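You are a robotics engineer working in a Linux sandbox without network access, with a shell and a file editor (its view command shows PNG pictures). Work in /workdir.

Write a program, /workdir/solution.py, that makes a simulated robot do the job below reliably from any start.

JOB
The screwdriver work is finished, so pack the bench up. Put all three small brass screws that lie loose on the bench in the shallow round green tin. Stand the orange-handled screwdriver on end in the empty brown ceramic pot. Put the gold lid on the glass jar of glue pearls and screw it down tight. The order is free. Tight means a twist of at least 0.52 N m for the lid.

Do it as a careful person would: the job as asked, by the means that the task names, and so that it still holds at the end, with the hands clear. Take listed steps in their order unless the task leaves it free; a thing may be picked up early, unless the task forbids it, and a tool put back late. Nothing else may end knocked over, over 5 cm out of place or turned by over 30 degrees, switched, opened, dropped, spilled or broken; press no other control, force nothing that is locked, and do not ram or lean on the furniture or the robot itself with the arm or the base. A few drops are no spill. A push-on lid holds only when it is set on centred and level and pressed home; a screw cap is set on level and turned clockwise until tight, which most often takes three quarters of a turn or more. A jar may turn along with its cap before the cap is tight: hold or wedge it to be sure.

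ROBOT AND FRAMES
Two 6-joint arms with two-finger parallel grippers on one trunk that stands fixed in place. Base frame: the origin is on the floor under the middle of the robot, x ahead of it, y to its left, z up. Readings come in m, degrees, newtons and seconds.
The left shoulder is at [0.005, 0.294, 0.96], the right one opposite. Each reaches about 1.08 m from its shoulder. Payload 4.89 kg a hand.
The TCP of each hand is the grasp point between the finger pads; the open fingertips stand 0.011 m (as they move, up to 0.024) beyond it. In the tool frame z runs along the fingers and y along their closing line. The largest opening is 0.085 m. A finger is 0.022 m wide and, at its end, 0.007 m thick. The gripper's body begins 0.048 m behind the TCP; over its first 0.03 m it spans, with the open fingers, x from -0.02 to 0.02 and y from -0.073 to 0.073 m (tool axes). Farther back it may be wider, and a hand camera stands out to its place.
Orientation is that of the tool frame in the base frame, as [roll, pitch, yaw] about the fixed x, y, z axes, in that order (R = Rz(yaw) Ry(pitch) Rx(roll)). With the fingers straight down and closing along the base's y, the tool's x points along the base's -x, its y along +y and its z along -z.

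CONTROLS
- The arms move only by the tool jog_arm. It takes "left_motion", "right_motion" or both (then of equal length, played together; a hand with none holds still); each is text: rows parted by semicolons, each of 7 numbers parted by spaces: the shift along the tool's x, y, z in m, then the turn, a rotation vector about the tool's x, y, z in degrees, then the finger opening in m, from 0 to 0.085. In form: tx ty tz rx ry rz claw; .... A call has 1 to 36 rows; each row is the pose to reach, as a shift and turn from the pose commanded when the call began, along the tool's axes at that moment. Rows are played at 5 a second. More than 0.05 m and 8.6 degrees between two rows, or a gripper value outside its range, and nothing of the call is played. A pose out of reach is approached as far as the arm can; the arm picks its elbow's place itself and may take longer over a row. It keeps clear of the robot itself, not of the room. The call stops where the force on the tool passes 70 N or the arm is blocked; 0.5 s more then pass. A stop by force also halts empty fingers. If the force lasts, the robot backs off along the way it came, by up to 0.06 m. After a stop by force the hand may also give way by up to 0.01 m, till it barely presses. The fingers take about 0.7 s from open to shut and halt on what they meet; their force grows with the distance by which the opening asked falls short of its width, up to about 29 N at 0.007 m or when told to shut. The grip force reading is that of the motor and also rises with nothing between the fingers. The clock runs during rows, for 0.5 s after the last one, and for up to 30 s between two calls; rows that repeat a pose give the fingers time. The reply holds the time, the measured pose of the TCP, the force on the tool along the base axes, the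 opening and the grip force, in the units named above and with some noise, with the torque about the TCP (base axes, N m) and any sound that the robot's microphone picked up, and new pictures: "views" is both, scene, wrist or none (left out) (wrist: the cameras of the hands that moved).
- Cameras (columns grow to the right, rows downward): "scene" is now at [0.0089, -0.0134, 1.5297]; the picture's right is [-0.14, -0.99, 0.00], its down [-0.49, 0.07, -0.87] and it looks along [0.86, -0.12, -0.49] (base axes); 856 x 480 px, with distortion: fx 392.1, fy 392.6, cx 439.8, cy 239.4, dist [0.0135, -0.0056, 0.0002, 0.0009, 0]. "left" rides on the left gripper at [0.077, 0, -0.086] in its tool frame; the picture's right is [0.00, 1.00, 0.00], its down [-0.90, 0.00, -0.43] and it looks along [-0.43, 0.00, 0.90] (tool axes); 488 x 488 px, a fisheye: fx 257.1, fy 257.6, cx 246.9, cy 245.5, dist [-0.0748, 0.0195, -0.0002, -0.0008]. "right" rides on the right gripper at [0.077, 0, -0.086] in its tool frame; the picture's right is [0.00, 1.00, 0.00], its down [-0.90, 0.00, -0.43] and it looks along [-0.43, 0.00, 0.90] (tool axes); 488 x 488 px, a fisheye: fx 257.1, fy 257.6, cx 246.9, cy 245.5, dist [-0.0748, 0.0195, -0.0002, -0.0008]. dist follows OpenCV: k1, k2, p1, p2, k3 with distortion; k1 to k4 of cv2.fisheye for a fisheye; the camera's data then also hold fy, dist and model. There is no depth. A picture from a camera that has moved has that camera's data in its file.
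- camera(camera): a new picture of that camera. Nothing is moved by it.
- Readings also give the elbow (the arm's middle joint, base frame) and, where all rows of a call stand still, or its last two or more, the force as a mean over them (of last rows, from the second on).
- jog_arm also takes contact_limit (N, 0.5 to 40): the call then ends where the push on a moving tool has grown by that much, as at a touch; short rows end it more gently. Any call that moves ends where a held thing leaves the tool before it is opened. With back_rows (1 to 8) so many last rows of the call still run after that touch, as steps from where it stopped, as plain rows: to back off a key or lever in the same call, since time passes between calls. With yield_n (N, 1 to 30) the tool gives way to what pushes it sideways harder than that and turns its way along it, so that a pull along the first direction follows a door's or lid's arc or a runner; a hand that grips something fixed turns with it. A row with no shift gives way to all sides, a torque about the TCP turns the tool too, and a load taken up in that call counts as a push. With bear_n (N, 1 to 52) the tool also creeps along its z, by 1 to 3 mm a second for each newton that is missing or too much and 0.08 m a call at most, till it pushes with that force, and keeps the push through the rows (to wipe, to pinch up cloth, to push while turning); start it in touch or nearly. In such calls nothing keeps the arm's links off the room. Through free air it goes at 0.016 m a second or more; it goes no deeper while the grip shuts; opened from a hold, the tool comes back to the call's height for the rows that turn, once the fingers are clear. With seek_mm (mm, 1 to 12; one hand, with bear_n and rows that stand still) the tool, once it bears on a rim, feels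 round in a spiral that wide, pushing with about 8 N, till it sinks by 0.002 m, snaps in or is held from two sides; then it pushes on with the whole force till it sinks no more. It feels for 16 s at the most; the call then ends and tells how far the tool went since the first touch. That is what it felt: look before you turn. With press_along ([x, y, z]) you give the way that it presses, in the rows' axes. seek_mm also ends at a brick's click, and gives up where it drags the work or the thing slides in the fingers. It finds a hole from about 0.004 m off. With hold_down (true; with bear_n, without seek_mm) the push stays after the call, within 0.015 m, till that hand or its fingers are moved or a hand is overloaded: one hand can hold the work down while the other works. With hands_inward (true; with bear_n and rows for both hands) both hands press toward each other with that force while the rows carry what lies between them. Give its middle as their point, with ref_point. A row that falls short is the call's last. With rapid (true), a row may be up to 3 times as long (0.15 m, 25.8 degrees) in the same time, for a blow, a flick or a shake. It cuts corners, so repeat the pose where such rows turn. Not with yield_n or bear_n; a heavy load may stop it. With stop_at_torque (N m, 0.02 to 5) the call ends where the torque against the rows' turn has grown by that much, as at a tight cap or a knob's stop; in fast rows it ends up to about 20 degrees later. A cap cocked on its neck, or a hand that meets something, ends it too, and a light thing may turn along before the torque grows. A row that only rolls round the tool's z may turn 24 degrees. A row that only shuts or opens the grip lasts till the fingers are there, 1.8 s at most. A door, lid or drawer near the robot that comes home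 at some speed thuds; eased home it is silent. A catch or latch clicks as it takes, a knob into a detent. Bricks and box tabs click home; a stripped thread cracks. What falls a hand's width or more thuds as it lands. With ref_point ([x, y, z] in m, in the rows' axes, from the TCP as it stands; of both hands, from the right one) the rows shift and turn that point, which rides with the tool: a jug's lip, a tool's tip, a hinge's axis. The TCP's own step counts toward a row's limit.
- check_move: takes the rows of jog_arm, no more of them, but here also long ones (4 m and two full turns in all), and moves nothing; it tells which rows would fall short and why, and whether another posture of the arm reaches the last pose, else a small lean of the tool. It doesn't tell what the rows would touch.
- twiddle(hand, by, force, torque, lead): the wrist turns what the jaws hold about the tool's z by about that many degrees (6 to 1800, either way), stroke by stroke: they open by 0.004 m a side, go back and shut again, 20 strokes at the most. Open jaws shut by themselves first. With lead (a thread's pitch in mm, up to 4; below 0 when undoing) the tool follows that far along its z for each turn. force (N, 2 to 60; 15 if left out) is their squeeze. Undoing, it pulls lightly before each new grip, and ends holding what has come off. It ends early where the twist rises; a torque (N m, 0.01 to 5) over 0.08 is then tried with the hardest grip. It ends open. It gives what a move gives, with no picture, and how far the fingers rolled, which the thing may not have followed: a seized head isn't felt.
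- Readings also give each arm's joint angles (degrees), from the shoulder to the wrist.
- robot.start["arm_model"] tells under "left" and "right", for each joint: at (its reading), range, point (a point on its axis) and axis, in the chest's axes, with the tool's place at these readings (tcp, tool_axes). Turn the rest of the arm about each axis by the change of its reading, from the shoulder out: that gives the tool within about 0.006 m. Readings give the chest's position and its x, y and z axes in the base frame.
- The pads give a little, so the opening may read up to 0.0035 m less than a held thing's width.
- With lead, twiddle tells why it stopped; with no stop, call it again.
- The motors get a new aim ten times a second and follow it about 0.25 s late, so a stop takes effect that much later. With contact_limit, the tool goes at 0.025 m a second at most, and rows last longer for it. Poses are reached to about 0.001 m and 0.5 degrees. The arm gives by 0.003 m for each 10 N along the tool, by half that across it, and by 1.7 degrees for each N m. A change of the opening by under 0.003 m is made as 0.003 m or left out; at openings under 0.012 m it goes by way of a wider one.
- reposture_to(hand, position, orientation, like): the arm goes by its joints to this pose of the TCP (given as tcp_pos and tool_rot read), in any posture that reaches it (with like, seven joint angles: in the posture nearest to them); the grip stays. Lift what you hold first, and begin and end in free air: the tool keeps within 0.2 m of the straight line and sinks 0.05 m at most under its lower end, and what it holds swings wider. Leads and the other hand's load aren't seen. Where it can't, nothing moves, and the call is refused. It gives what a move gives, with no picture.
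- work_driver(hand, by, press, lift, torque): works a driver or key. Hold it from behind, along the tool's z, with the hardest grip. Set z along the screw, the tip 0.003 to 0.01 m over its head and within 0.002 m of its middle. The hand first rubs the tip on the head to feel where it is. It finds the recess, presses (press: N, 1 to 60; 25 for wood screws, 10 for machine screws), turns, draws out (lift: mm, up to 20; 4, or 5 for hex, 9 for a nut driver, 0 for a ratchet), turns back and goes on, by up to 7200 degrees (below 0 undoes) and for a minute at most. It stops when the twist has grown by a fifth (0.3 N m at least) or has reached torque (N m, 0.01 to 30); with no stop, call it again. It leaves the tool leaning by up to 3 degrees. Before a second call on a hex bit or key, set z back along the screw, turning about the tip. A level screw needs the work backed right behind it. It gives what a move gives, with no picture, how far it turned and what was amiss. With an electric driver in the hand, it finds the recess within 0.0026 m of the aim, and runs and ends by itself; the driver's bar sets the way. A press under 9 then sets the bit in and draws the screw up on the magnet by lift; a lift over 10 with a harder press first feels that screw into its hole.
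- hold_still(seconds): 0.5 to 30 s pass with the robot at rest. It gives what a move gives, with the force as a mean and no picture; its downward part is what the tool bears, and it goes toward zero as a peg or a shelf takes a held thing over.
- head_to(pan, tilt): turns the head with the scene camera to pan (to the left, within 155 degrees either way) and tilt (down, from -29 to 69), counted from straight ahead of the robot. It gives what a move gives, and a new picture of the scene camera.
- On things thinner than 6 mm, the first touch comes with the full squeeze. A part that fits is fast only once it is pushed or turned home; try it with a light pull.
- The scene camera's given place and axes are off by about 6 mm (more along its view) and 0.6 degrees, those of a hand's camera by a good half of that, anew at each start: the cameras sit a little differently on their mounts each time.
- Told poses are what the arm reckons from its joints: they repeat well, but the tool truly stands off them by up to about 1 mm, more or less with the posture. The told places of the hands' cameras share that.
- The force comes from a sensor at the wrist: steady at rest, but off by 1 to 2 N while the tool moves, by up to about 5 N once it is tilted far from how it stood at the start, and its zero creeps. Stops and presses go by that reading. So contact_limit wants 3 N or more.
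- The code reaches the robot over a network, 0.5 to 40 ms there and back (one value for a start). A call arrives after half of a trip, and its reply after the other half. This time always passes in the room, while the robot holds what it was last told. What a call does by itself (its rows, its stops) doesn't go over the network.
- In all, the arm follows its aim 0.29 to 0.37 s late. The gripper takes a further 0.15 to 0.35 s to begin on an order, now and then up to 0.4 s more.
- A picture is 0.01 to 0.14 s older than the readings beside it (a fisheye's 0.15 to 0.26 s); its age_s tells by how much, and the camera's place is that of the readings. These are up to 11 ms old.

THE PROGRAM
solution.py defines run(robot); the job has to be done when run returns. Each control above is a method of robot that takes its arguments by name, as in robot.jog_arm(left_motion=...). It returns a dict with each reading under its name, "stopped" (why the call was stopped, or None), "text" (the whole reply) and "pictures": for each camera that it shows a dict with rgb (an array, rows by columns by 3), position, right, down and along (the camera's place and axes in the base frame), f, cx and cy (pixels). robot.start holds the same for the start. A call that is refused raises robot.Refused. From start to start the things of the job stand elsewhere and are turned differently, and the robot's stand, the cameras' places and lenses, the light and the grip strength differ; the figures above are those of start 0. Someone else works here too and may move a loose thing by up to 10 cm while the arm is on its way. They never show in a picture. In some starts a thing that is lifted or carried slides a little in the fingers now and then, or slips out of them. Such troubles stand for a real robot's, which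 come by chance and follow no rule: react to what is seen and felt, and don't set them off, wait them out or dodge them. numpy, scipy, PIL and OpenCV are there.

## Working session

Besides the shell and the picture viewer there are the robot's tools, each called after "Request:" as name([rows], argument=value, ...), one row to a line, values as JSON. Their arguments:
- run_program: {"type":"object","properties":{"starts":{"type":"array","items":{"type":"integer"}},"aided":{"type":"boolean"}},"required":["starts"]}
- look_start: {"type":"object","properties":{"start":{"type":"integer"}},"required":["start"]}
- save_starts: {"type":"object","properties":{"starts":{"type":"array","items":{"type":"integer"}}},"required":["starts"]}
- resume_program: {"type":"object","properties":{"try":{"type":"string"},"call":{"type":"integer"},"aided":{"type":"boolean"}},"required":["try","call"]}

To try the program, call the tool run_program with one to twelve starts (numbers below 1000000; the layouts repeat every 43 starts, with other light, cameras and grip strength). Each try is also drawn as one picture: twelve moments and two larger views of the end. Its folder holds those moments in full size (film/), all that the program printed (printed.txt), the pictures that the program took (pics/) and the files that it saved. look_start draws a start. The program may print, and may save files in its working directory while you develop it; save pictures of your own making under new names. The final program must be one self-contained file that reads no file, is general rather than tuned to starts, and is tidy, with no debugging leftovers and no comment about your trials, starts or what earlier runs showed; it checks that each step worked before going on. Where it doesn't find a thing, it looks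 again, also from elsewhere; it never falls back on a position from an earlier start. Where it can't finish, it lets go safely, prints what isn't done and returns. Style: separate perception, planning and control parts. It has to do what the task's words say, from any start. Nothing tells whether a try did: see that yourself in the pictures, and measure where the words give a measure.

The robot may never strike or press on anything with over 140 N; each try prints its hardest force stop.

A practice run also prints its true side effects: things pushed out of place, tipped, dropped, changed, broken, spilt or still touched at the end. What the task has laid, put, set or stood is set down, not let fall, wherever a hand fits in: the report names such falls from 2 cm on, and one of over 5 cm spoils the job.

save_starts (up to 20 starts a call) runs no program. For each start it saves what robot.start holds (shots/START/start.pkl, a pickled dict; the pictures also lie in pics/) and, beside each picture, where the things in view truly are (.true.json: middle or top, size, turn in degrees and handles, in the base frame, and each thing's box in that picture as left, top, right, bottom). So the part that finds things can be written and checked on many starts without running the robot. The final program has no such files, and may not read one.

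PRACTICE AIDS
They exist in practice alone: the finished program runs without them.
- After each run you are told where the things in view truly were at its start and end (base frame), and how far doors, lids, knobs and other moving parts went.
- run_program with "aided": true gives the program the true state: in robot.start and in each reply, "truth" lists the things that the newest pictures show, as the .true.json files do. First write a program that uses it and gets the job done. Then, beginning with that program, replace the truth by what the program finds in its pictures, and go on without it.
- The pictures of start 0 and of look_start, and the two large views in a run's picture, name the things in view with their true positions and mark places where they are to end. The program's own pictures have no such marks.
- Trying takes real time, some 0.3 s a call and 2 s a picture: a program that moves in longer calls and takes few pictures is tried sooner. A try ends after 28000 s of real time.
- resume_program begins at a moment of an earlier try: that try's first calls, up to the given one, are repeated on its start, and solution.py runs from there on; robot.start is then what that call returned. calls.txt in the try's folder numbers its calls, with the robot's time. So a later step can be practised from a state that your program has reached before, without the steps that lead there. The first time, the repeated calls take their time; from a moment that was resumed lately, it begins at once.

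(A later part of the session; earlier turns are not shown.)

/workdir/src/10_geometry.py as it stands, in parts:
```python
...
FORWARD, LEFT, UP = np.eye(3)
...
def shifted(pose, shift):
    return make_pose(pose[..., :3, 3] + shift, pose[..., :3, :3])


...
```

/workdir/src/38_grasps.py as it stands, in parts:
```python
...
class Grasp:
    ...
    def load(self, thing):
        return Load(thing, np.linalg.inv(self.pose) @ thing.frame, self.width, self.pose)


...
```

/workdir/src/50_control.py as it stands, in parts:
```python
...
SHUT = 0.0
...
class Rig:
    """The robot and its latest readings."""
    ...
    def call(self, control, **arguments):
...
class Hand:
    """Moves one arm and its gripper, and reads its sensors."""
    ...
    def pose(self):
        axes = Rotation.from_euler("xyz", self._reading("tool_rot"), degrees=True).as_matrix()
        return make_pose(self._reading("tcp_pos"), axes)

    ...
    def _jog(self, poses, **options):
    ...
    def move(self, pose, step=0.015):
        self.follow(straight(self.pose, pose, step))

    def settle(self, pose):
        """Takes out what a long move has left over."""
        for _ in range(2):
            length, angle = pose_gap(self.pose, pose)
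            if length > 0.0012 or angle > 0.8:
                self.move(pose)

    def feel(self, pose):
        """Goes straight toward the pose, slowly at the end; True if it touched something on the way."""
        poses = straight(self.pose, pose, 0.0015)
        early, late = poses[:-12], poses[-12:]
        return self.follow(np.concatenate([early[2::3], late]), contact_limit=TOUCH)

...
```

```bash
cd /workdir && cat src/50_control.py src/60_worker.py src/70_job.py
```

```text
# ======================================================================================
# Control
# ======================================================================================

ROWS_PER_CALL = 36
SHUT = 0.0
TOUCH = 4.0
SNUG_TWIST = 0.2
TIGHT_TWIST = 0.72
ENOUGH_TWIST = 0.6


class Rig:
    """The robot and its latest readings."""

    def __init__(self, robot):
        self.robot = robot
        self.readings = dict(robot.start)

    def call(self, control, **arguments):
        try:
            reply = getattr(self.robot, control)(**arguments)
        except self.robot.Refused as refusal:
            raise Trouble(f"{control} was refused: {refusal}") from refusal
        self.readings.update(reply)
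        return reply


class Hand:
    """Moves one arm and its gripper, and reads its sensors."""

    def __init__(self, rig, side):
        self.rig, self.side = rig, side
        self.arm = Arm(rig.robot.start, side)
        self.lens = Lens(rig.robot.start["pictures"][side])
        self.opening, self.load = OPEN, None

    def _reading(self, name):
        return self.rig.readings[f"{self.side}_{name}"]

    @property
    def pose(self):
        axes = Rotation.from_euler("xyz", self._reading("tool_rot"), degrees=True).as_matrix()
        return make_pose(self._reading("tcp_pos"), axes)

    @property
    def joints(self):
        return np.array(self._reading("joint angles"))[TURNING_JOINTS]

    @property
    def wrist(self):
        return 1 if self.joints[4] > 0 else -1

    @property
    def width(self):
        return self._reading("width")

    @property
    def twist(self):
        """The torque on the tool about the vertical."""
        return self._reading("torque")[2]

    def look(self):
        return View(self.rig.call("camera", camera=self.side)["pictures"][self.side], self.lens, self.width)

    def _jog(self, poses, **options):
        local = np.linalg.inv(self.pose) @ poses
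        rows = np.column_stack([local[:, :3, 3],
                                Rotation.from_matrix(local[:, :3, :3]).as_rotvec(degrees=True),
                                np.full(len(poses), self.opening)])
        text = ";".join(" ".join(f"{value:.5f}" for value in row) for row in rows)
        stopped = self.rig.call("jog_arm", **{f"{self.side}_motion": text}, **options)["stopped"]
        if self.load and self.opening == SHUT and self.width < 0.4 * self.load.width:
            lost, self.load = self.load.thing, None
            raise Trouble(f"the {lost.kind.name} slipped out of the fingers")
        if stopped and "asked" not in stopped:
            raise Trouble(f"the {self.side} arm was stopped: {stopped}")
        return bool(stopped)

    def follow(self, poses, **options):
        """Plays the poses and comes to rest; True if a touch or twist that was asked for ended it."""
        poses = np.concatenate([poses, poses[-1:]])
        for part in np.array_split(poses, math.ceil(len(poses) / ROWS_PER_CALL)):
            if self._jog(part, **options):
                return True
        length, angle = pose_gap(self.pose, poses[-1])
        if length > 0.015 or angle > 5.0:
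            raise Trouble(f"the {self.side} arm fell short by {length:.3f} m, {angle:.0f} degrees")
        return False

    def move(self, pose, step=0.015):
        self.follow(straight(self.pose, pose, step))

    def settle(self, pose):
        """Takes out what a long move has left over."""
        for _ in range(2):
            length, angle = pose_gap(self.pose, pose)
            if length > 0.0012 or angle > 0.8:
                self.move(pose)

    def feel(self, pose):
        """Goes straight toward the pose, slowly at the end; True if it touched something on the way."""
        poses = straight(self.pose, pose, 0.0015)
        early, late = poses[:-12], poses[-12:]
        return self.follow(np.concatenate([early[2::3], late]), contact_limit=TOUCH)

    def set_opening(self, opening):
        self.opening = opening
        self._jog(np.array([self.pose] * 3))

    def grip(self, width, name):
        """Shuts the fingers on something that should have this width."""
        self.set_opening(SHUT)
        if abs(self.width - width) > 0.005:
            raise Trouble(f"the fingers shut to {self.width:.4f} m, which is not the {name}")

    def reposture(self, joints):
        pose = self.arm.poses(joints)
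        like = np.zeros(7)
        like[TURNING_JOINTS] = joints
        angles = Rotation.from_matrix(pose[:3, :3]).as_euler("xyz", degrees=True)
        self.rig.call("reposture_to", hand=self.side, position=pose[:3, 3].tolist(),
                      orientation=angles.tolist(), like=like.tolist())
        if np.abs(self.joints - joints).max() > 10.0:
            raise Trouble(f"the {self.side} arm did not take up its posture")

    def spin(self, sweep):
        """Turns clockwise under a light push; True if a rising twist ended it."""
        poses = np.array([rolled(self.pose, angle) for angle in np.arange(3.0, sweep + 1.0, 3.0)])
        return self._jog(poses, bear_n=5.0, stop_at_torque=SNUG_TWIST)

    def wrench(self, sweep, step=2.0):
        """Turns clockwise in small steps until it is tight or the twist grows no more; returns the twist."""
        zero, twists = self.twist, [0.0]
        while len(twists) * step <= sweep and twists[-1] < TIGHT_TWIST:
            self._jog(np.array([rolled(self.pose, step)] * 3))
            twists.append(self.twist - zero)
            if len(twists) > 6 and max(twists[-5:]) < max(twists[:-5]) + 0.02:
                break
        return max(twists)


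STATIONS = {"left": ((0.68, 0.37, -30), (0.86, 0.27, -110), (0.68, 0.15, 20), (0.86, 0.04, 110)),
            "right": ((0.68, -0.52, 30), (0.86, -0.43, 110), (0.68, -0.30, -20), (0.86, -0.20, -110),
                      (0.68, -0.07, 30))}
STATION_SHIFTS = ((0.0, 0.0), (0.02, 0.05), (0.03, -0.05), (-0.03, 0.02))
SURVEY_HEIGHT = 0.27


class Worker:
    """The robot's skills. Each checks its own outcome and draws back before it reports trouble."""

    def __init__(self, robot):
        rig = Rig(robot)
        self.hands = [Hand(rig, side) for side in ("left", "right")]
        self.bench = Bench()
        self.planner = Planner(self.bench, self.hands)
        self.surveys, self.lifted = 0, Counter()

    def go(self, hand, pose, but=()):
        hand.follow(self.planner.route(hand, pose, but))

    def park(self, but=None):
        for hand in self.hands:
            if hand is not but and np.abs(hand.joints - PARKED).max() > 10.0:
                self.go(hand, hand.arm.poses(PARKED if hand.wrist > 0 else SIDEWAYS))
                if hand.wrist < 0:
                    hand.reposture(PARKED)

    def survey(self):
        """Looks the whole bench over, from other places each time, and models it anew."""
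        shift, views = STATION_SHIFTS[self.surveys % len(STATION_SHIFTS)], []
        height = SURVEY_HEIGHT + (0.06 if self.lifted[DRIVER.name] else 0.0)
        for hand in self.hands:
            self.park(but=hand)
            hand.opening = OPEN
            for x, y, heading in STATIONS[hand.side]:
                cost, pose = self.planner.vantage(hand, np.array([x + shift[0], y + shift[1], 0.0]), height, heading)
                if cost < np.inf:
                    self.go(hand, pose)
                    views.append(hand.look())
        self.park()
        if not self.surveys:
            self.bench.calibrate(views)
        self.surveys += 1
        self.bench.find_things(views, self.lifted)

    def inspect(self, thing, hand=None):
        """Looks down on a thing from close by and corrects its place; returns the view."""
        height = max(0.2, thing.kind.height + 0.15)
        vantages = {each: self.planner.vantage(each, thing.place, height) for each in ([hand] if hand else self.hands)}
        if not hand:
            hand = min(vantages, key=lambda each: vantages[each][0])
            self.park(but=hand)
        if vantages[hand][0] == np.inf:
            raise Trouble(f"there is no way to look at the {thing.kind.name}")
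        hand.opening = OPEN
        self.go(hand, vantages[hand][1])
        view = hand.look()
        self.bench.relocate(thing, view)
        return view

    def _hover_over(self, thing, goals):
        """Brings a hand over the thing, going by what its own camera sees; returns it and its grasp."""
        looked = None
        for _ in range(4):
            plan = self.planner.transfer(thing, goals)
            if not plan:
                raise OutOfReach(f"no hand can take the {thing.kind.name} where it belongs")
            hand, grasp = plan
            hover = backed(grasp.pose, HOVER)
            length, angle = pose_gap(hand.pose, hover)
            ready = hand is looked and length < 0.015 and angle < 15.0
            self.park(but=hand)
            hand.opening = float(grasp.opening)
            self.go(hand, hover)
            if ready:
                return hand, grasp
            self.bench.relocate(thing, hand.look())
            looked = hand
        raise Trouble(f"the {thing.kind.name} shows in another place at each look")

    def pick(self, thing, goals):
        """Takes the thing up in a grasp that suits the goals; returns the hand."""
        hand, grasp = self._hover_over(thing, goals)
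        on_bench = thing.kind is SCREW
        try:
            hand.feel(backed(grasp.pose, -0.004 * on_bench))
            if (grasp.pose[:3, 3] - hand.pose[:3, 3]) @ grasp.pose[:3, 2] > 0.0035:
                raise Trouble(f"the fingers met something on their way to the {thing.kind.name}")
            if on_bench:
                hand.move(backed(hand.pose, 0.0008 + fingertip(grasp.width) - fingertip(grasp.opening)))
            else:
                hand.settle(grasp.pose)
            hand.grip(grasp.width, thing.kind.name)
        except Trouble:
            self.planner.failed_grasps.append(grasp.pose)
            hand.set_opening(float(grasp.opening))
            hand.move(backed(hand.pose, HOVER))
            raise
        gripped = shifted(hand.pose, grasp.pose[:3, 1] * ((grasp.pose - hand.pose)[:3, 3] @ grasp.pose[:3, 1]))
        hand.load = Load(thing, np.linalg.inv(gripped) @ thing.frame, hand.width, hand.pose)
        self.lifted[thing.kind.name] += 1
        hand.move(backed(hand.pose, 0.015 if thing.kind.name == JAR.name else 0.028), 0.008)
        return hand

    def place(self, hand, goals_now):
        """Carries the load to the best of its goals, looks at the target again and sets the load down."""
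        goals = goals_now()
        but = (goals.target,)
        if goals.target:
            hover = shifted(self.planner.release(hand, goals), goals.rise * UP)
            self.go(hand, self.planner.peek(hand, hover))
            view = hand.look()
            self.bench.relocate(goals.target, view)
            goals = goals_now()
        self.set_down(hand, self.planner.release(hand, goals), goals.rise, goals.leeway, but)

    def set_down(self, hand, pose, rise, leeway, but=()):
        """Lowers the load until it touches, lets go and draws back."""
        hover, thing = shifted(pose, rise * UP), hand.load.thing
        self.go(hand, hover, but)
        hand.settle(hover)
        touched = hand.feel(shifted(pose, -0.012 * UP))
        if not touched or hand.pose[2, 3] - pose[2, 3] > leeway:
            hand.move(hover)
            raise Trouble(f"the {thing.kind.name} did not come to rest at the height where it should")
        thing.frame = hand.pose @ hand.load.local
        self.let_go(hand)

    @staticmethod
    def let_go(hand):
        hand.set_opening(hand.load.release_opening)
        hand.load = None
        hand.move(backed(hand.pose, HOVER), 0.008)

    def carry(self, thing, goals_now):
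        """Takes the thing to one of its goals, by way of the bench's middle if no one hand can."""
        try:
            hand = self.pick(thing, goals_now())
        except OutOfReach:
            places = self.planner.free_places(thing, 0.11 if thing.kind is DRIVER else 0.06)
            if not places:
                raise
            middle = sorted(places, key=lambda place: apart(place, (0.7, 0.0)))[:3]
            halfway = bench_goals(middle, np.arange(0.0, 360.0, 30.0))
            self.place(self.pick(thing, halfway), lambda: halfway)
            hand = self.pick(thing, goals_now())
        self.place(hand, goals_now)

    def take_hold(self, capping, jar):
        """Grips the jar from the side, while the other hand's camera makes sure of its place."""
        holder = capping.holder
        self.park()
        holder.opening = OPEN
        holder.reposture(SIDEWAYS)
        planned = jar.place.copy()
        self.go(holder, backed(capping.hold, HOLD_HOVER))
        self.inspect(jar, capping.turner)
        hold = shifted(capping.hold, jar.place - planned)
        holder.settle(backed(hold, HOLD_HOVER))
        if holder.feel(hold):
            raise Trouble("the fingers met something on their way to the jar")
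        holder.grip(2 * JAR.radius - 0.001, "jar")

    def screw_down(self, capping, jar):
        """Turns the lid stroke by stroke until the twist is measured to be tight."""
        turner = capping.turner
        self.inspect(jar, turner)
        start = make_pose(jar.place + (LID_SEAT + LID_GRIP - 0.002) * UP, tool_axes(capping.heading))
        turner.opening = 0.08
        self.go(turner, backed(start, HOVER))
        turner.settle(backed(start, HOVER))
        try:
            if turner.feel(start):
                raise Trouble("the fingers met something on their way to the lid")
            snug = False
            for _ in range(round(1000 / capping.sweep)):
                turner.settle(start)
                turner.grip(2 * LID.radius - 0.001, "lid")
                if not snug:
                    snug = turner.spin(capping.sweep)
                elif turner.wrench(capping.sweep) > ENOUGH_TWIST:
                    return
                else:
                    snug = False
                turner.set_opening(REGRIP_OPENING)
                turner.follow(np.array([rolled(start, angle) for angle in np.arange(
                    wrap(heading_of(start[:3, 0]) - heading_of(turner.pose[:3, 0])), 0.0, -7.0)] + [start]))
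            raise Trouble("the lid turns but does not get tight")
        finally:
            turner.set_opening(REGRIP_OPENING)
            turner.move(backed(turner.pose, HOVER))

    @staticmethod
    def give_up_hold(holder):
        holder.set_opening(OPEN)
        holder.move(backed(holder.pose, HOLD_HOVER), 0.008)

    def recover(self):
        """Puts back whatever is still in a hand."""
        for hand in self.hands:
            if hand.load:
                self.set_down(hand, hand.load.taken_at, 0.02, 0.02)


# ======================================================================================
# The job
# ======================================================================================

SCREW_COUNT = 3
MOST_FAILURES = 8


class Job:
    """The three parts of the job, each of which can be taken up again after trouble."""

    def __init__(self, robot):
        self.worker = Worker(robot)
        self.bench, self.planner = self.worker.bench, self.worker.planner
        self.false_screws = []
        self.jar_home = None
        self.lid_is_tight = False

    def the(self, kind):
        for thing in self.bench.all_of(kind):
            return thing
        raise Trouble(f"the {kind.name} was not found")

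    def pack_screws(self):
        tin = self.the(TIN)
        while True:
            count, taken = screws_in(tin, self.worker.inspect(tin))
            if min(count, self.worker.lifted[SCREW.name]) >= SCREW_COUNT:
                return
            self.bench.things.sort(key=lambda thing: 0.3 * sum(
                apart(thing.place, place) < 0.01 for place in self.false_screws) - thing.fit)
            screw = self.the(SCREW)
            self.false_screws.append(screw.place)
            self.worker.carry(screw, lambda: tin_goals(tin, taken))
            self.bench.things.remove(screw)

    def move_jar(self, jar, place):
        if apart(jar.place, place) > 0.015:
            self.worker.carry(jar, lambda: bench_goals([place]))

    def seal_jar(self):
        jar = self.the(JAR)
        if not self.lid_is_tight:
            self.worker.park()
            place = self.planner.work_place(jar, self.bench.all_of(LID))
            if self.jar_home is None and apart(jar.place, place) > 0.015:
                self.jar_home = jar.place.copy()
            self.move_jar(jar, place)
            if jar.kind is not SHUT_JAR:
                lid = self.the(LID)
                self.worker.carry(lid, lambda: jar_goals(jar))
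                self.bench.things.remove(lid)
                jar.kind = SHUT_JAR
            capping = self.planner.capping(jar)
            if not capping:
                raise Trouble("the hands cannot both work on the jar where it stands")
            try:
                self.worker.take_hold(capping, jar)
                self.worker.screw_down(capping, jar)
                self.lid_is_tight = True
            finally:
                if capping.holder.wrist < 0:
                    self.worker.give_up_hold(capping.holder)
            self.worker.park()
        if self.jar_home is not None:
            self.move_jar(jar, self.jar_home)

    def stand_driver(self):
        pot = self.the(POT)
        if pot.kind is FULL_POT:
            return
        driver = self.the(DRIVER)
        self.worker.carry(driver, lambda: pot_goals(pot))
        self.bench.things.remove(driver)
        pot.kind = FULL_POT
        hand = min(self.worker.hands, key=lambda each: apart(each.pose[:3, 3], pot.place))
        hand.set_opening(OPEN)
        hand.move(backed(hand.pose, 0.03))
        if not collar_shows(pot, [hand.look()]):
            raise Trouble("the screwdriver does not show in the pot")

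    def run(self):
        undone = {self.pack_screws: "the screws are not all in the tin",
                  self.seal_jar: "the lid is not screwed tight on the jar",
                  self.stand_driver: "the screwdriver does not stand in the pot"}
        failures, up_to_date = Counter(), False
        while undone:
            step = min(undone, key=lambda each: failures[each] // 4)
            if failures[step] >= MOST_FAILURES:
                break
            try:
                if not up_to_date:
                    self.worker.recover()
                    self.worker.survey()
                step()
                up_to_date = True
                del undone[step]
            except Trouble as trouble:
                print(f"Trouble: {trouble}.")
                failures[step] += 1
                up_to_date = False
        self.worker.recover()
        self.worker.park()
        for complaint in undone.values():
            print(f"Not done: {complaint}.")


def run(robot):
    Job(robot).run()
```

```bash
cd /workdir && cat dev/trace.py dev/brief.py dev/tr.sh dev/pics.py dev/lib.py
```

```text
# ---- development tracing (not part of the final program)
import pickle, time, functools, traceback
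_LOG = []; _TRUTH = {}; _T0 = time.process_time()
_NAMES = {'green tin': 'tin', 'brush jar': 'pot', 'jar of glue pearls': 'jar', 'lid': 'lid', 'cross screwdriver': 'screwdriver', 'spare capstan': 'screw'}
_file = open('trace.txt', 'w')
def _say(*a):
    print(*a, file=_file, flush=True)
def _desc(T):
    y, l, r = Rotation.from_matrix(T[:3, :3]).as_euler('xyz', degrees=True)[::-1]
    return '(%.4f %.4f %.4f h%d l%d r%d)' % (T[0, 3], T[1, 3], T[2, 3] - 0.935, round(wrap(y - 180)), round(l), round(wrap(180 - r)))
_N = [0]; _JOB = []; _RIG = []
_call = Rig.call
def _traced_call(self, control, **k):
    _N[0] += 1; _RIG[:] = [self]
    r = _call(self, control, **k)
    side = k.get('hand') or k.get('camera') or ('left' if 'left_motion' in k else 'right')
    extra = ' '.join(l for l in r['text'].split('\n') if ': [' not in l and not l.startswith(('time', 'left_', 'right_', 'taken')))[:150]
    if control == 'camera':
        _LOG.append((_N[0], side, r, dict(self.readings, pictures=None)))
        _TRUTH.clear()
        for t in r.get('truth', []):
            if t['name'] in _NAMES: _TRUTH.setdefault(_NAMES[t['name']], []).append(t)
        _say('   ', _N[0], 'camera', side, 'pic', len(_LOG) - 1)
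        for h in _JOB[0].worker.hands:
            if h.load and h.side == side:
                _LOG[-1][3]['load'] = (h.load.thing.kind.name, h.load.local)
                F = h.pose @ h.load.local; k_ = h.load.thing.kind
                mid = transform(F, [[0, 0, k_.axis_height if isinstance(k_, Long) else k_.height / 2]])[0]
                for t in sorted(_TRUTH.get(k_.name, []), key=lambda t: np.linalg.norm(t['centre'] - mid))[:1]:
                    _say('  LOAD', k_.name, 'pic', len(_LOG) - 1, 'true-expected in tool mm', (h.pose[:3, :3].T @ (t['centre'] - mid) * 1e3).round(), 'tilt', t['tilt'])
    else:
        R = self.readings
        T = make_pose(R[side + '_tcp_pos'], Rotation.from_euler('xyz', R[side + '_tool_rot'], degrees=True).as_matrix())
        _say('   ', _N[0], '%.0fs' % R['time'], side[0], control[:3], len(k.get(side + '_motion', '').split(';')), ''.join(x[0] for x in k if x not in (side + '_motion',)), _desc(T), 'w%.4f' % R[side + '_width'], R[side + '_contact_force'], 'Tz', R[side + '_torque'][2], extra)
    return r
Rig.call = _traced_call
def _err(thing):
    c = _TRUTH.get(thing.kind.name)
    txt = '%s (%.4f %.4f h%d) fit %.2f' % (thing.kind.name, *thing.place[:2], thing.heading, thing.fit)
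    if not c: return txt
    t = min(c, key=lambda t: apart(t['centre'], thing.place))
    return txt + ' err (%.0f %.0f) z%.3f yaw%+.0f tilt%d' % (*((thing.place[:2] - t['centre'][:2]) * 1e3), t['centre'][2] - 0.935, wrap(thing.heading - t['yaw']), t['tilt'])
def _wrap(cls, name, after=None):
    f = getattr(cls, name)
    @functools.wraps(f)
    def g(*a, **k):
        _say(name, *[x.kind.name for x in a if isinstance(x, Thing)], 'cpu %.0f' % (time.process_time() - _T0))
        try:
            r = f(*a, **k)
        except Trouble as e:
            _say('!!', name, e, {n: [(t['centre'], t['tilt']) for t in v] for n, v in _TRUTH.items()} if name == 'relocate' else ''); raise
        if after: _say('  ->', after(r, *a))
        return r
    setattr(cls, name, g)
_wrap(Bench, 'relocate', lambda r, s, t, *a: _err(t))
_wrap(Bench, 'find_things', lambda r, s, *a: 'level %.4f edge %.3f\n     ' % (s.level, s.edge) + '\n     '.join(map(_err, s.things)))
_wrap(Planner, 'transfer', lambda r, *a: r and '%s %s o%.3f cost %.1f' % (r[0].side, _desc(r[1].pose), r[1].opening, r[1].cost))
_wrap(Planner, 'capping', lambda r, *a: r and '%s %s t%d/%d cost %.1f' % (r.holder.side, _desc(r.hold), r.heading, r.sweep, r.cost))
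_wrap(Hand, 'wrench', lambda r, *a: r)
for _n in ('pick', 'place', 'set_down', 'inspect', 'take_hold', 'screw_down', 'survey', 'recover'): _wrap(Worker, _n)
for _n in ('pack_screws', 'seal_jar', 'stand_driver'): _wrap(Job, _n)
_screws_in = screws_in
def screws_in(tin, view):
    r = _screws_in(tin, view); _say('  TIN count', r[0], 'area %.0f' % (len(r[1]) * 5 * 0.25), 'pic', len(_LOG) - 1); return r
def run(robot):
    job = Job(robot); _JOB.append(job)
    try:
        job.run()
    except Exception:
        print(traceback.format_exc())
    finally:
        pickle.dump(dict(log=_LOG, mounts={h.side: h.lens.mount for h in job.worker.hands}, level=job.bench.level, edge=job.bench.edge, relief=job.bench.relief), open('log.pkl', 'wb'))
        print('calls', _N[0], 'time', _RIG[0].readings['time'], 'cpu %.0f' % (time.process_time() - _T0))
import sys,glob,re
for d in sorted(glob.glob(f'/workdir/runs/{sys.argv[1]}*'),key=lambda d:int(d.split('start')[-1])):
    print('==',d.split('/')[-1]); last=''; out=[]; pic=''; call=''
    for l in open(d+'/trace.txt'):
        l=l.rstrip()
        m=re.match(r'    (\d+) ',l)
        if m: call=m.group(1)
        if 'camera' in l: pic=l.split()[-1]
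        if l.startswith('!!'):
            msg=l.split(' ',2)[2]
            if not last.startswith('!!') : out.append(f'\n  !! call {call} pic {pic}: '+msg[:330]+'\n  ')
        elif l.startswith('  LOAD'):
            v=[abs(float(x)) for x in re.search(r'\[(.*)\]',l).group(1).split()]
            if max(v)>(6 if 'driver' in l else 2.5) or ('driver' not in l and 'screw' not in l and int(l.split()[-1])>1): out.append(l.strip().replace('true-expected in tool mm','')+';')
        elif l.startswith('  TIN'): out.append('tin%s/%s;'%(l.split()[2],l.split()[4]))
        elif l.startswith('  ->') and last.startswith('transfer') and 'cost' in l:
            if float(l.split()[-1])>1.5: out.append('%s %s c%s;'%(last.split()[1][-6:],' '.join(l.split()[5:8]).rstrip(')'),l.split()[-1]))
        elif l.startswith('  ->') and last.startswith('relocate'):
            m=re.search(r'fit ([\d.]+)(?: err \((\S+) (\S+)\))?',l); e=max(abs(float(m.group(2))),abs(float(m.group(3)))) if m.group(2) else 0
            if e>(6 if 'driver' in l else 3) or float(m.group(1))<0.55: out.append('%s p%s fit%s e%d;'%(l.split()[1],pic,m.group(1),e))
        elif l.startswith('  ->') and re.fullmatch(r'  -> [\d.]+',l): out.append('twist %.2f;'%float(l.split()[-1]))
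        elif l.startswith('pick jar'): out.append('move jar;')
        last=l
    print('  '+' '.join(out))
#!/bin/bash
# tr.sh run first_call last_call
awk -v a=$2 -v b=$3 '{ if (match($0,/^    [0-9]+ /)) n=$1+0; if (n>=a && n<=b) print }' /workdir/runs/$1/trace.txt | grep -v ' cpu [0-9]*$' | sed 's/stopped in row/STOP/; s/the force on the tool changed.*/touch/; s/; the commanded.*//' | cut -c1-${4:-170}
import sys,pickle,cv2,numpy as np
run=sys.argv[1]; cols=int(sys.argv[2]); L=pickle.load(open(f'/workdir/runs/{run}/log.pkl','rb'))['log']; ims=[]
for a in sys.argv[3:]:
    k,*crop=a.split(':'); n,side,r,_=L[int(k)]; im=r['pictures'][side]['rgb'][...,::-1].copy()
    if crop:
        x,y,h=map(int,crop[0].split(',')); im=cv2.resize(im[max(y-h,0):y+h,max(x-h,0):x+h],(488,488),interpolation=cv2.INTER_CUBIC)
    cv2.putText(im,k,(5,20),0,0.6,(0,255,255),2); ims.append(im)
while len(ims)%cols: ims.append(ims[0]*0)
cv2.imwrite('/workdir/dev/v.png',np.vstack([np.hstack(ims[i:i+cols]) for i in range(0,len(ims),cols)]))
import glob,pickle,sys,time
src=''.join(open(f).read() for f in sorted(glob.glob('/workdir/src/*.py')))
if 'class Trouble' not in src: src='class Trouble(Exception): pass\n'+src
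open('/tmp/sol_all.py','w').write(src)
exec(compile(src,'/tmp/sol_all.py','exec'))
STARTS=sorted(int(f.split('/')[-1][:-4]) for f in glob.glob('/workdir/dev/data/*.pkl'))
def load(i):
    d=pickle.load(open(f'/workdir/dev/data/{i}.pkl','rb')); L={}; V=[]
    V.append(None)
    for s,p,T in d['views'][1:]:
        L.setdefault(s,Lens(p)); v=View(p,L[s],OPEN); v.side=s; v.rgb=p['rgb']; V.append(v)
    tr={}
    for t in d['truth']: tr.setdefault(t['name'],[]).append(t)
    return V[0],V[1:],tr,d['off']
def topdown(a):
    return np.ascontiguousarray(a[::-1,::-1])
def save(img,name='/workdir/dev/v.png'):
    cv2.imwrite(name,np.clip(img,0,255).astype('u1')[...,::-1] if img.ndim==3 else np.clip(img,0,255).astype('u1'))
def loadc(i):
    sc,V,tr,off=load(i); z,a,b=pickle.load(open('/workdir/dev/mounts.pkl','rb'))[i]
    V[0].lens.mount=a; V[-1].lens.mount=b
    return sc,V,tr,off,z
class FakeHand:
    def __init__(s,side):
        s.side=side; s.arm=Arm(pickle.load(open('/workdir/shots/0/start.pkl','rb')),side); s.joints=PARKED.copy(); s.opening=s.width=OPEN; s.load=None; s.wrist=1
    @property
    def pose(s): return s.arm.poses(s.joints)
KINDS={'green tin':TIN,'brush jar':POT,'jar of glue pearls':JAR,'lid':LID,'cross screwdriver':DRIVER,'spare capstan':SCREW}
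LAYOUTS=[i for i in STARTS if i<100]
def world(i):
    B=Bench(); B.level,B.edge,B.relief=pickle.load(open(f'/workdir/dev/benches/{i}.pkl','rb'))
    for t in pickle.load(open(f'/workdir/dev/data/{i}.pkl','rb'))['truth']:
        if t['name'] in KINDS: B.things.append(Thing(KINDS[t['name']],level_pose(at_height(t['centre'],B.level),t['yaw'])))
    H=[FakeHand('left'),FakeHand('right')]
    return B,H,Planner(B,H)
def describe(T):
    y,l,r=Rotation.from_matrix(T[:3,:3]).as_euler('xyz',degrees=True)[::-1]
    return 'h%d l%d r%d'%(wrap(y-180),round(l),round(wrap(180-r)))
```

```bash
cd /workdir && dev/tr.sh 015_start0 80 88 220; echo; dev/tr.sh 015_start5 40 49 220; echo;  dev/tr.sh 015_start5 110 120 220; echo; dev/tr.sh 015_start12 40 49 220; python3 dev/pics.py 015_start0 2 27 26
```

```text
    80 264s r jog 4  (0.8331 -0.2287 0.0860 h49 l-8 r-5) w0.0276 [0.3, 0.5, -0.2] Tz -0.02 
    81 269s r jog 23 c (0.8313 -0.2391 0.0258 h49 l-8 r-5) w0.0276 [0.9, 0.6, 1.5] Tz -0.01 STOP 23 (right hand): touch
    82 271s r jog 2  (0.8312 -0.2390 0.0272 h49 l-8 r-5) w0.0276 [0.6, 0.6, -0.6] Tz -0.04 
    83 272s r jog 3  (0.8309 -0.2391 0.0298 h49 l-8 r-5) w0.0000 [-0.9, -0.2, 5.0] Tz -0.02 
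    84 275s r jog 3  (0.8309 -0.2390 0.0299 h49 l-8 r-5) w0.0280 [0.9, 0.5, -0.4] Tz -0.02 
    85 277s r jog 6  (0.8328 -0.2291 0.0862 h49 l-8 r-5) w0.0280 [0.6, 0.4, -0.8] Tz -0.04 
!! pick the fingers shut to 0.0000 m, which is not the screw 
!! pack_screws the fingers shut to 0.0000 m, which is not the screw 
    86 282s r jog 22  (0.4175 -0.6164 0.3200 h0 l0 r0) w0.0280 [0.1, 1.1, -0.1] Tz -0.02 
    87 287s l jog 18  (0.7767 0.2813 0.1836 h-30 l0 r0) w0.0851 [0.0, 0.6, -0.1] Tz -0.01 
    88 camera left pic 28

    40 camera right pic 13
  -> screw (0.6590 -0.2680 h177) fit 0.97 err (-1 -1) z0.005 yaw-0 tilt0
  -> right (0.6550 -0.2678 0.0232 h-2 l0 r0) o0.028 cost 0.1
    41 134s r jog 4  (0.6558 -0.2687 0.0835 h-2 l0 r0) w0.0284 [0.3, -0.2, 0.2] Tz 0.02 
    42 139s r jog 23 c (0.6550 -0.2673 0.0237 h-2 l0 r0) w0.0284 [0.6, 0.8, 0.3] Tz 0.01 STOP 22 (right hand): touch
    43 140s r jog 2  (0.6545 -0.2673 0.0247 h-2 l0 r0) w0.0284 [0.7, 0.6, -0.1] Tz 0.02 
    44 142s r jog 3  (0.6545 -0.2673 0.0247 h-2 l0 r0) w0.0000 [0.5, 0.4, 0.0] Tz 0.03 
    45 144s r jog 3  (0.6545 -0.2673 0.0247 h-2 l0 r0) w0.0281 [0.7, 0.3, 0.0] Tz 0.03 
    46 146s r jog 6  (0.6546 -0.2674 0.0851 h-2 l0 r0) w0.0281 [0.0, -0.1, -0.7] Tz 0.02 
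!! pick the fingers shut to 0.0000 m, which is not the screw 
!! pack_screws the fingers shut to 0.0000 m, which is not the screw 
    47 150s r jog 18  (0.4165 -0.6172 0.3179 h0 l0 r0) w0.0281 [0.6, 0.2, 0.0] Tz 0.02 
    48 154s l jog 16  (0.7669 0.3815 0.1837 h-30 l0 r0) w0.0853 [0.1, 0.4, 0.0] Tz -0.01 
    49 camera left pic 14

    110 370s r jog 13  (0.9332 -0.2754 0.0838 h84 l8 r-5) w0.0284 [0.1, 0.0, 0.5] Tz 0.02 
    111 camera right pic 38
  -> screw (0.9425 -0.2650 h77) fit 0.73 err (-1 -1) z0.005 yaw+3 tilt0
  -> right (0.9399 -0.2681 0.0263 h87 l8 r-5) o0.028 cost 5.9
    112 373s r jog 4  (0.9344 -0.2767 0.0863 h87 l8 r-5) w0.0284 [0.3, 0.5, 0.2] Tz 0.02 
    113 378s r jog 23 c (0.9398 -0.2676 0.0265 h87 l8 r-5) w0.0284 [0.5, 0.1, 1.6] Tz 0.04 STOP 23 (right hand): touch
    114 380s r jog 2  (0.9397 -0.2678 0.0280 h87 l8 r-5) w0.0284 [0.4, 0.6, -0.3] Tz 0.03 
    115 382s r jog 3  (0.9398 -0.2679 0.0298 h87 l8 r-5) w0.0000 [-0.6, 0.3, 2.9] Tz 0.01 
    116 383s r jog 3  (0.9398 -0.2680 0.0279 h87 l8 r-5) w0.0281 [0.2, 0.0, 0.2] Tz 0.03 
    117 385s r jog 5  (0.9341 -0.2761 0.0871 h87 l8 r-5) w0.0281 [-0.1, 0.4, -0.4] Tz 0.0 
!! pick the fingers shut to 0.0000 m, which is not the screw 
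!! pack_screws the fingers shut to 0.0000 m, which is not the screw 
    118 390s r jog 22  (0.4170 -0.6151 0.3214 h0 l0 r0) w0.0281 [0.1, 0.2, 0.2] Tz 0.02 
    119 394s l jog 16  (0.7170 0.3517 0.1834 h-30 l0 r0) w0.0853 [-0.5, -0.2, -0.4] Tz 0.0 
    120 camera left pic 39

    40 camera right pic 13
  -> screw (0.7530 -0.0495 h42) fit 0.95 err (0 2) z0.005 yaw-0 tilt0
  -> right (0.7559 -0.0468 0.0238 h43 l0 r0) o0.028 cost 0.1
    41 135s r jog 4  (0.7560 -0.0463 0.0841 h42 l0 r0) w0.0285 [-0.3, 0.6, -0.4] Tz 0.01 
    42 140s r jog 23 c (0.7563 -0.0471 0.0234 h43 l0 r0) w0.0285 [-0.9, 0.6, 0.8] Tz 0.01 STOP 22 (right hand): touch
    43 141s r jog 2  (0.7563 -0.0471 0.0243 h43 l0 r0) w0.0285 [-0.7, 0.7, -0.5] Tz 0.02 
    44 142s r jog 3  (0.7563 -0.0471 0.0243 h43 l0 r0) w0.0000 [-0.8, 0.4, -0.4] Tz 0.01 
    45 144s r jog 3  (0.7563 -0.0471 0.0243 h43 l0 r0) w0.0281 [-0.8, 0.6, -0.3] Tz 0.03 
    46 146s r jog 5  (0.7564 -0.0468 0.0851 h43 l0 r0) w0.0281 [-0.2, 0.5, -0.8] Tz -0.01 
!! pick the fingers shut to 0.0000 m, which is not the screw 
!! pack_screws the fingers shut to 0.0000 m, which is not the screw 
    47 151s r jog 25  (0.4154 -0.6156 0.3209 h0 l0 r0) w0.0281 [-0.4, 0.4, -0.9] Tz -0.01 
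    48 155s l jog 16  (0.7669 0.3815 0.1841 h-30 l0 r0) w0.0851 [-0.4, 0.0, 0.2] Tz -0.02 
    49 camera left pic 14
```

```bash
cd /workdir && for r in 015_start0 015_start5 015_start12 015_start2; do echo == $r; grep -n -A9 "^find_things" runs/$r/trace.txt | grep -i "screw (" | cut -c1-120 | head -24; done; cat runs/015_start12/printed.txt | head -30
```

```text
== 015_start0
30-     screw (0.6600 -0.1430 h125) fit 0.88 err (-1 1) z0.005 yaw+1 tilt0
31-     screw (0.8355 -0.2365 h59) fit 0.80 err (1 1) z0.005 yaw-3 tilt0
32-     screw (0.7085 0.0015 h153) fit 0.67 err (-2 2) z0.005 yaw-3 tilt0
81-     screw (0.7245 -0.2140 h113) fit 0.88 err (-1 1) z0.005 yaw-3 tilt27
82-     screw (0.7090 0.0005 h156) fit 0.76 err (-1 1) z0.005 yaw+0 tilt0
83-     screw (0.8355 -0.2360 h59) fit 0.74 err (0 1) z0.005 yaw-3 tilt0
202-     screw (0.8400 -0.2395 h42) fit 0.78 err (0 2) z0.004 yaw-7 tilt62
203-     screw (0.9150 -0.6790 h166) fit 0.30 err (210 -243) z0.009 yaw+60 tilt45
204-     screw (0.6000 -0.6795 h-10) fit 0.26 err (-105 -244) z0.009 yaw-117 tilt45
334-     screw (1.0960 -0.6380 h-38) fit 0.37 err (391 -201) z0.009 yaw-145 tilt45
335-     screw (1.0830 -0.1370 h92) fit 0.33 err (368 281) z0.007 yaw+76 tilt98
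336-     screw (0.5980 -0.6765 h9) fit 0.31 err (-107 -240) z0.009 yaw-96 tilt45
== 015_start5
31-     screw (0.7515 -0.2670 h176) fit 0.84 err (-2 -1) z0.005 yaw-1 tilt0
32-     screw (0.6595 -0.2680 h177) fit 0.77 err (-1 -1) z0.005 yaw-0 tilt0
33-     screw (0.9420 -0.2680 h74) fit 0.45 err (189 -2) z0.005 yaw-103 tilt0
121-     screw (0.6430 -0.3505 h-129) fit 0.57 err (4 2) z0.003 yaw-1 tilt115
122-     screw (0.9130 -0.6495 h102) fit 0.42 err (274 -298) z0.003 yaw-130 tilt115
123-     screw (0.9430 -0.2655 h-111) fit 0.36 err (304 87) z0.003 yaw+17 tilt115
203-     screw (0.9425 -0.2650 h74) fit 0.44 err (156 223) z0.009 yaw-89 tilt27
204-     screw (0.7420 0.0610 h60) fit 0.34 err (-13 538) z0.007 yaw-107 tilt115
205-     screw (1.1335 -0.2390 h93) fit 0.30 err (347 249) z0.009 yaw-69 tilt27
262-     screw (0.9130 -0.6470 h-80) fit 0.49 err (158 -170) z0.007 yaw+112 tilt115
263-     screw (0.9480 -0.2665 h-113) fit 0.35 err (193 211) z0.007 yaw+79 tilt115
264-     screw (1.1330 -0.2385 h92) fit 0.32 err (378 238) z0.007 yaw-76 tilt115
313-     screw (0.9125 -0.6460 h-81) fit 0.48 err (157 -169) z0.007 yaw+110 tilt115
314-     screw (0.9475 -0.2685 h67) fit 0.46 err (192 209) z0.007 yaw-100 tilt115
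315-     screw (0.6275 0.0070 h80) fit 0.45 err (-128 484) z0.007 yaw-87 tilt115
== 015_start12
31-     screw (0.7950 -0.0360 h-60) fit 0.68 err (1 -1) z0.005 yaw+3 tilt0
32-     screw (0.7540 -0.0500 h42) fit 0.66 err (1 1) z0.005 yaw-0 tilt0
33-     screw (0.8005 0.0140 h-145) fit 0.60 err (-1 -1) z0.005 yaw+2 tilt0
121-     screw (0.7995 0.0135 h-145) fit 0.62 err (-2 -1) z0.005 yaw+2 tilt0
122-     screw (0.7140 0.0080 h136) fit 0.29 err (-3 0) z0.003 yaw-6 tilt98
123-     screw (0.8630 -0.5980 h102) fit 0.27 err (114 -217) z0.009 yaw-141 tilt9
== 015_start2
31-     screw (0.8870 -0.1355 h-85) fit 0.81 err (-1 -1) z0.005 yaw-0 tilt0
32-     screw (0.7605 -0.1410 h80) fit 0.79 err (-1 3) z0.005 yaw-0 tilt0
33-     screw (0.9690 -0.2820 h-86) fit 0.69 err (-1 -1) z0.005 yaw+8 tilt0
89-     screw (0.9690 -0.2815 h-88) fit 0.79 err (-1 -0) z0.005 yaw+7 tilt0
90-     screw (0.7610 -0.1405 h79) fit 0.78 err (0 3) z0.005 yaw-2 tilt0
91-     screw (0.8775 -0.1020 h44) fit 0.73 err (-2 3) z0.003 yaw-8 tilt115
Trouble: the fingers shut to 0.0000 m, which is not the screw.
Trouble: the left arm fell short by 0.025 m, 0 degrees.
Trouble: the left arm fell short by 0.306 m, 89 degrees.
Trouble: the left arm fell short by 0.306 m, 90 degrees.
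Trouble: the left arm fell short by 0.306 m, 90 degrees.
Trouble: the left arm was stopped: stopped in row 1 (left hand): the arm was blocked (arm near the robot's body); the commanded pose is now the measured one.
Trouble: the left arm fell short by 0.299 m, 89 degrees.
Trouble: the left arm fell short by 0.299 m, 90 degrees.
Trouble: the left arm fell short by 0.298 m, 89 degrees.
Traceback (most recent call last):
  File "solution.py", line 1755, in run
    job.run()
    ~~~~~~~^^
  File "solution.py", line 1679, in run
    self.worker.park()
    ~~~~~~~~~~~~~~~~^^
  File "solution.py", line 1396, in park
    self.go(hand, hand.arm.poses(PARKED if hand.wrist > 0 else SIDEWAYS))
    ~~~~~~~^^^^^^^^^^^^^^^^^^^^^^^^^^^^^^^^^^^^^^^^^^^^^^^^^^^^^^^^^^^^^^
  File "solution.py", line 1391, in go
    hand.follow(self.planner.route(hand, pose, but))
    ~~~~~~~~~~~^^^^^^^^^^^^^^^^^^^^^^^^^^^^^^^^^^^^^
  File "solution.py", line 1318, in follow
    raise Trouble(f"the {self.side} arm fell short by {length:.3f} m, {angle:.0f} degrees")
<run_path>.Trouble: the left arm fell short by 0.669 m, 75 degrees

calls 197 time 551.6 cpu 94
```

```bash
cd /workdir && grep -n "" runs/015_start12/calls.txt | sed -n 40,48p | cut -c1-400; python3 - <<'E'
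import pickle
L=pickle.load(open('runs/015_start12/log.pkl','rb'))['log']
for t in L[13][2]['truth']:
    if 'capstan' in t['name']: print(t)
print(L[13][2]['text'][:1500])
E
grep -h -B3 -A1 "w0.0[01]" runs/015_start*/trace.txt | grep -A4 "STOP" | grep " jog 3 " | grep -v "w0.02" | cut -c1-120
```

```text
40:40 130.5 s camera
41:41 134.8 s jog_arm
42:42 139.7 s jog_arm
43:43 140.7 s jog_arm
44:44 142.5 s jog_arm
45:45 144.1 s jog_arm
46:46 145.7 s jog_arm
47:47 151.3 s jog_arm
48:48 155.4 s jog_arm
{'name': 'spare capstan', 'centre': [0.749, -0.381, 0.944], 'size': [0.029, 0.01, 0.011], 'yaw': -117.0, 'tilt': 9, 'foot_top_z': [0.938, 0.95]}
{'name': 'spare capstan', 'centre': [0.753, -0.051, 0.94], 'size': [0.029, 0.01, 0.011], 'yaw': 43.0, 'tilt': 0, 'foot_top_z': [0.935, 0.946]}
{'name': 'spare capstan', 'centre': [0.801, 0.015, 0.94], 'size': [0.029, 0.01, 0.011], 'yaw': -148.0, 'tilt': 0, 'foot_top_z': [0.935, 0.946]}
taken
```

```bash
cd /workdir && cat > solution.py <<'E'
def run(robot):
    print(list(robot.start.keys()))
    def show(tag):
        r=robot.camera(camera='right')
        print(tag,[(t['centre'],t['tilt']) for t in r['truth'] if 'capstan' in t['name']])
    show('at hover')
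    for k in range(4):
        r=robot.jog_arm(right_motion='0 0 0.007 0 0 0 0.028;0 0 0.014 0 0 0 0.028;0 0 0.014 0 0 0 0.028')
        show(str(r['right_tcp_pos']))
E
```

```text
(no output)
```

Request:
resume_program(try="runs/015_start12", call=41, aided=true)

```text
start 12: the program ran to its end; ended at 140 s after 9 calls; force stops 0; side effects: none; picture: runs/016_start12/film.png
truly, at the start (base frame, m): green tin middle [0.742, -0.395, 0.945], turned -61.0 degrees; cross screwdriver middle [0.608, 0.093, 0.95], turned 78.0 degrees; brush jar middle [0.731, 0.057, 0.977], turned -12.0 degrees; jar of glue pearls middle [0.714, 0.149, 0.989], turned -83.0 degrees
truly, at the end (base frame, m): green tin middle [0.742, -0.395, 0.945], turned -61.0 degrees; spare capstan middle [0.717, 0.008, 0.938], turned 143.0 degrees; spare capstan middle [0.801, 0.015, 0.94], turned -148.0 degrees; cross screwdriver middle [0.608, 0.093, 0.95], turned 78.0 degrees; brush jar middle [0.731, 0.057, 0.977], turned -12.0 degrees; jar of glue pearls middle [0.714, 0.149, 0.989], turned -83.0 degrees; loose bare key middle [0.855, 0.027, 0.973], turned -90.0 degrees; loose bare key middle [0.888, 0.027, 0.973], turned -90.0 degrees; key cradle middle [0.888, 0.015, 0.951], turned -90.0 degrees; loose bare key middle [0.921, 0.027, 0.973], turned -90.0 degrees; glue pot switch middle [0.964, 0.133, 0.982], turned to -14.0 degrees (shut -14.0, open 14.0); tin of key leads middle [1.0, -0.195, 0.945], turned -90.0 degrees; lid middle [0.72, 0.25, 0.942], turned -90.0 degrees; white keytop middle [0.95, -0.3, 0.956], turned -90.0 degrees; pencil middle [1.075, -0.11, 0.939], turned -82.0 degrees; white keytop middle [0.95, -0.335, 0.956], turned -90.0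 degrees
truly, parts that move: glue pot switch turns from -14 (shut) to 14 (open) degrees: -14 at the start, -14 to -14 on the way, -14 at the end
['stopped', 'text', 'time', 'left_tcp_pos', 'left_tool_rot', 'left_contact_force', 'left_mean force', 'left_torque', 'left_width', 'left_grip_force', 'left_joint angles', 'left_elbow', 'right_tcp_pos', 'right_tool_rot', 'right_contact_force', 'right_mean force', 'right_torque', 'right_width', 'right_grip_force', 'right_joint angles', 'right_elbow', "right joints allow a turn about the tool's z of", 'chest position', 'chest axes', 'head pan, tilt', 'truth', 'pictures', 'arm_model']
at hover [([0.753, -0.051, 0.94], 0), ([0.801, 0.015, 0.94], 0)]
[0.756, -0.0462, 1.005] [([0.753, -0.051, 0.94], 0), ([0.801, 0.015, 0.94], 0)]
[0.7558, -0.0464, 0.9905] [([0.717, 0.008, 0.938], 100), ([0.801, 0.015, 0.94], 0)]
[0.756, -0.0464, 0.9773] [([0.717, 0.008, 0.938], 98), ([0.801, 0.015, 0.94], 0)]
[0.7559, -0.0465, 0.963] [([0.717, 0.008, 0.938], 98), ([0.801, 0.015, 0.94], 0)]
```

```bash
cd /workdir && grep -n "set_down\|pick lid" runs/015_start3/trace.txt | head -20; grep -n -A32 "^pick lid" runs/015_start3/trace.txt | head -48 | cut -c1-170
```

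```text
63:set_down cpu 43
94:set_down cpu 50
125:set_down cpu 55
158:set_down cpu 57
163:pick lid cpu 57
182:set_down cpu 58
186:!! set_down the lid did not come to rest at the height where it should 
190:set_down cpu 58
231:pick lid cpu 88
250:set_down cpu 89
254:!! set_down the lid did not come to rest at the height where it should 
258:set_down cpu 89
299:pick lid cpu 116
318:set_down cpu 117
322:!! set_down the lid did not come to rest at the height where it should 
326:set_down cpu 117
368:pick lid cpu 163
387:set_down cpu 164
391:!! set_down the lid did not come to rest at the height where it should 
395:set_down cpu 164
163:pick lid cpu 57
164-transfer lid cpu 57
165-  -> left (0.8218 0.2513 0.0210 h40 l0 r0) o0.080 cost 0.2
166-    80 235s l jog 13  (0.8227 0.2514 0.0814 h40 l0 r0) w0.0804 [0.6, -0.3, -0.1] Tz -0.03 
167-    81 camera left pic 20
168-relocate lid cpu 57
169-  -> lid (0.8216 0.2534 h0) fit 0.81 err (2 3) z0.007 yaw+90 tilt0
170-transfer lid cpu 57
171-  -> left (0.8216 0.2534 0.0210 h40 l0 r0) o0.080 cost 0.0
172-    82 237s l jog 4  (0.8213 0.2532 0.0807 h40 l0 r0) w0.0804 [0.6, -0.4, 0.0] Tz -0.01 
173-    83 242s l jog 22 c (0.8216 0.2537 0.0214 h40 l0 r0) w0.0804 [0.6, -0.1, 0.0] Tz -0.01 
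174-    84 244s l jog 3  (0.8216 0.2537 0.0217 h40 l0 r0) w0.0568 [0.2, 0.3, 0.8] Tz -0.02 
175-    85 246s l jog 5  (0.8217 0.2534 0.0491 h40 l0 r0) w0.0568 [0.4, 0.0, -0.8] Tz -0.02 
176-place cpu 57
177-    86 251s l jog 20  (0.8492 0.1833 0.1435 h40 l0 r0) w0.0568 [0.0, 0.1, -0.2] Tz -0.01 
178-    87 camera left pic 21
179-  LOAD lid pic 21 true-expected in tool mm [ 3. -0. -0.] tilt 0
180-relocate jar cpu 58
181-  -> jar (0.8085 0.1522 h0) fit 0.89 err (0 2) z0.054 yaw+163 tilt0
182-set_down cpu 58
183-    88 253s l jog 8  (0.8095 0.1524 0.1432 h20 l0 r0) w0.0568 [0.9, 0.3, -0.5] Tz -0.02 
184-    89 255s l jog 16 c (0.8086 0.1521 0.1295 h20 l0 r0) w0.0568 [0.3, 0.1, 1.1] Tz -0.01 stopped in row 5 (left hand): the force on the tool changed by as much as was
185-    90 256s l jog 2  (0.8087 0.1523 0.1430 h20 l0 r0) w0.0568 [0.2, -0.3, -0.4] Tz -0.02 
186-!! set_down the lid did not come to rest at the height where it should 
187-!! place the lid did not come to rest at the height where it should 
188-!! seal_jar the lid did not come to rest at the height where it should 
189-recover cpu 58
190-set_down cpu 58
191-    91 262s l jog 26  (0.8218 0.2541 0.0419 h40 l0 r1) w0.0568 [0.4, -0.2, -0.2] Tz -0.01 
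192-    92 265s l jog 16 c (0.8215 0.2543 0.0218 h40 l0 r1) w0.0568 [0.1, 0.0, 1.1] Tz 0.0 stopped in row 10 (left hand): the force on the tool changed by as much as was 
193-    93 266s l jog 3  (0.8215 0.2543 0.0217 h40 l0 r1) w0.0728 [0.5, -0.2, 0.7] Tz 0.0 
194-    94 269s l jog 9  (0.8217 0.2539 0.0814 h40 l0 r1) w0.0728 [0.3, -0.3, -0.6] Tz -0.03 
195-survey cpu 58
--
231:pick lid cpu 88
232-transfer lid cpu 88
233-  -> left (0.8199 0.2535 0.0210 h-50 l0 r0) o0.080 cost 0.2
234-    115 354s l jog 22  (0.8199 0.2542 0.0793 h-50 l0 r0) w0.0799 [0.6, -0.7, 0.6] Tz -0.01 
235-    116 camera left pic 31
236-relocate lid cpu 88
237-  -> lid (0.8213 0.2520 h0) fit 0.76 err (2 1) z0.007 yaw+90 tilt0
238-transfer lid cpu 88
239-  -> left (0.8213 0.2520 0.0210 h-50 l0 r0) o0.080 cost 0.0
240-    117 355s l jog 4  (0.8211 0.2523 0.0807 h-50 l0 r0) w0.0799 [0.5, -0.4, 0.3] Tz -0.01 
241-    118 360s l jog 22 c (0.8211 0.2522 0.0211 h-50 l0 r0) w0.0799 [0.7, -0.7, 0.2] Tz -0.03 
242-    119 362s l jog 3  (0.8210 0.2522 0.0211 h-50 l0 r0) w0.0575 [0.8, -0.6, 0.2] Tz -0.03 
243-    120 364s l jog 5  (0.8210 0.2521 0.0486 h-50 l0 r0) w0.0575 [0.3, -0.8, -0.6] Tz -0.05 
244-place cpu 88
```

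```bash
cd /workdir && cat src/*.py > solution.py && cat >> solution.py <<'E'

def run(robot):
    rig=Rig(robot)
    st=dict(robot.start); 
    class R: pass
    h=Hand.__new__(Hand); h.rig=rig; h.side='left'; h.opening=SHUT; h.load=None
    p0=h.pose.copy(); p0[2,3]=0.935+0.133
    def rd(): return np.array(rig.readings['left_contact_force']),np.array(rig.readings['left_torque'])
    def tr():
        r=robot.camera(camera='left')
        return [(t['name'][:3],t['centre'],t['tilt']) for t in r['truth'] if t['name'] in('lid','jar of glue pearls')]
    for d in [(0,0),(1,0),(2,0),(3,0),(-1,0),(-2,0),(0,1),(0,2),(0,3),(0,4),(0,5),(0,-1),(0,-2),(2,2),(6,2),(9,2),(-4,2)]:
        p=shifted(p0,np.array([*d,0])*1e-3)
        h.move(p); h.settle(p)
        rig.call('hold_still',seconds=0.5); f0,t0=rd()
        h.feel(shifted(p,-0.022*UP)); q=h.pose.copy(); f1,t1=rd()
        h._jog(np.array([shifted(q,-0.0015*UP)]*3)); f2,t2=rd()
        mf=rig.readings['left_mean force']
        F=f2-f0; T=t2-t0
        lever=np.array([-T[1],T[0]])/max(F[2],0.5)*1e3
        print(d,((q[:2,3]-p0[:2,3])*1e3).round(1),'z %.4f %.4f'%(q[2,3]-0.935,h.pose[2,3]-0.935),'F',F.round(1),'T',T.round(2),'lever',lever.round(0), (f1-f0).round(1))
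        h.move(at:=shifted(h.pose,(p0[2,3]-h.pose[2,3])*UP))
    print(tr())
E
```

```text
(no output)
```

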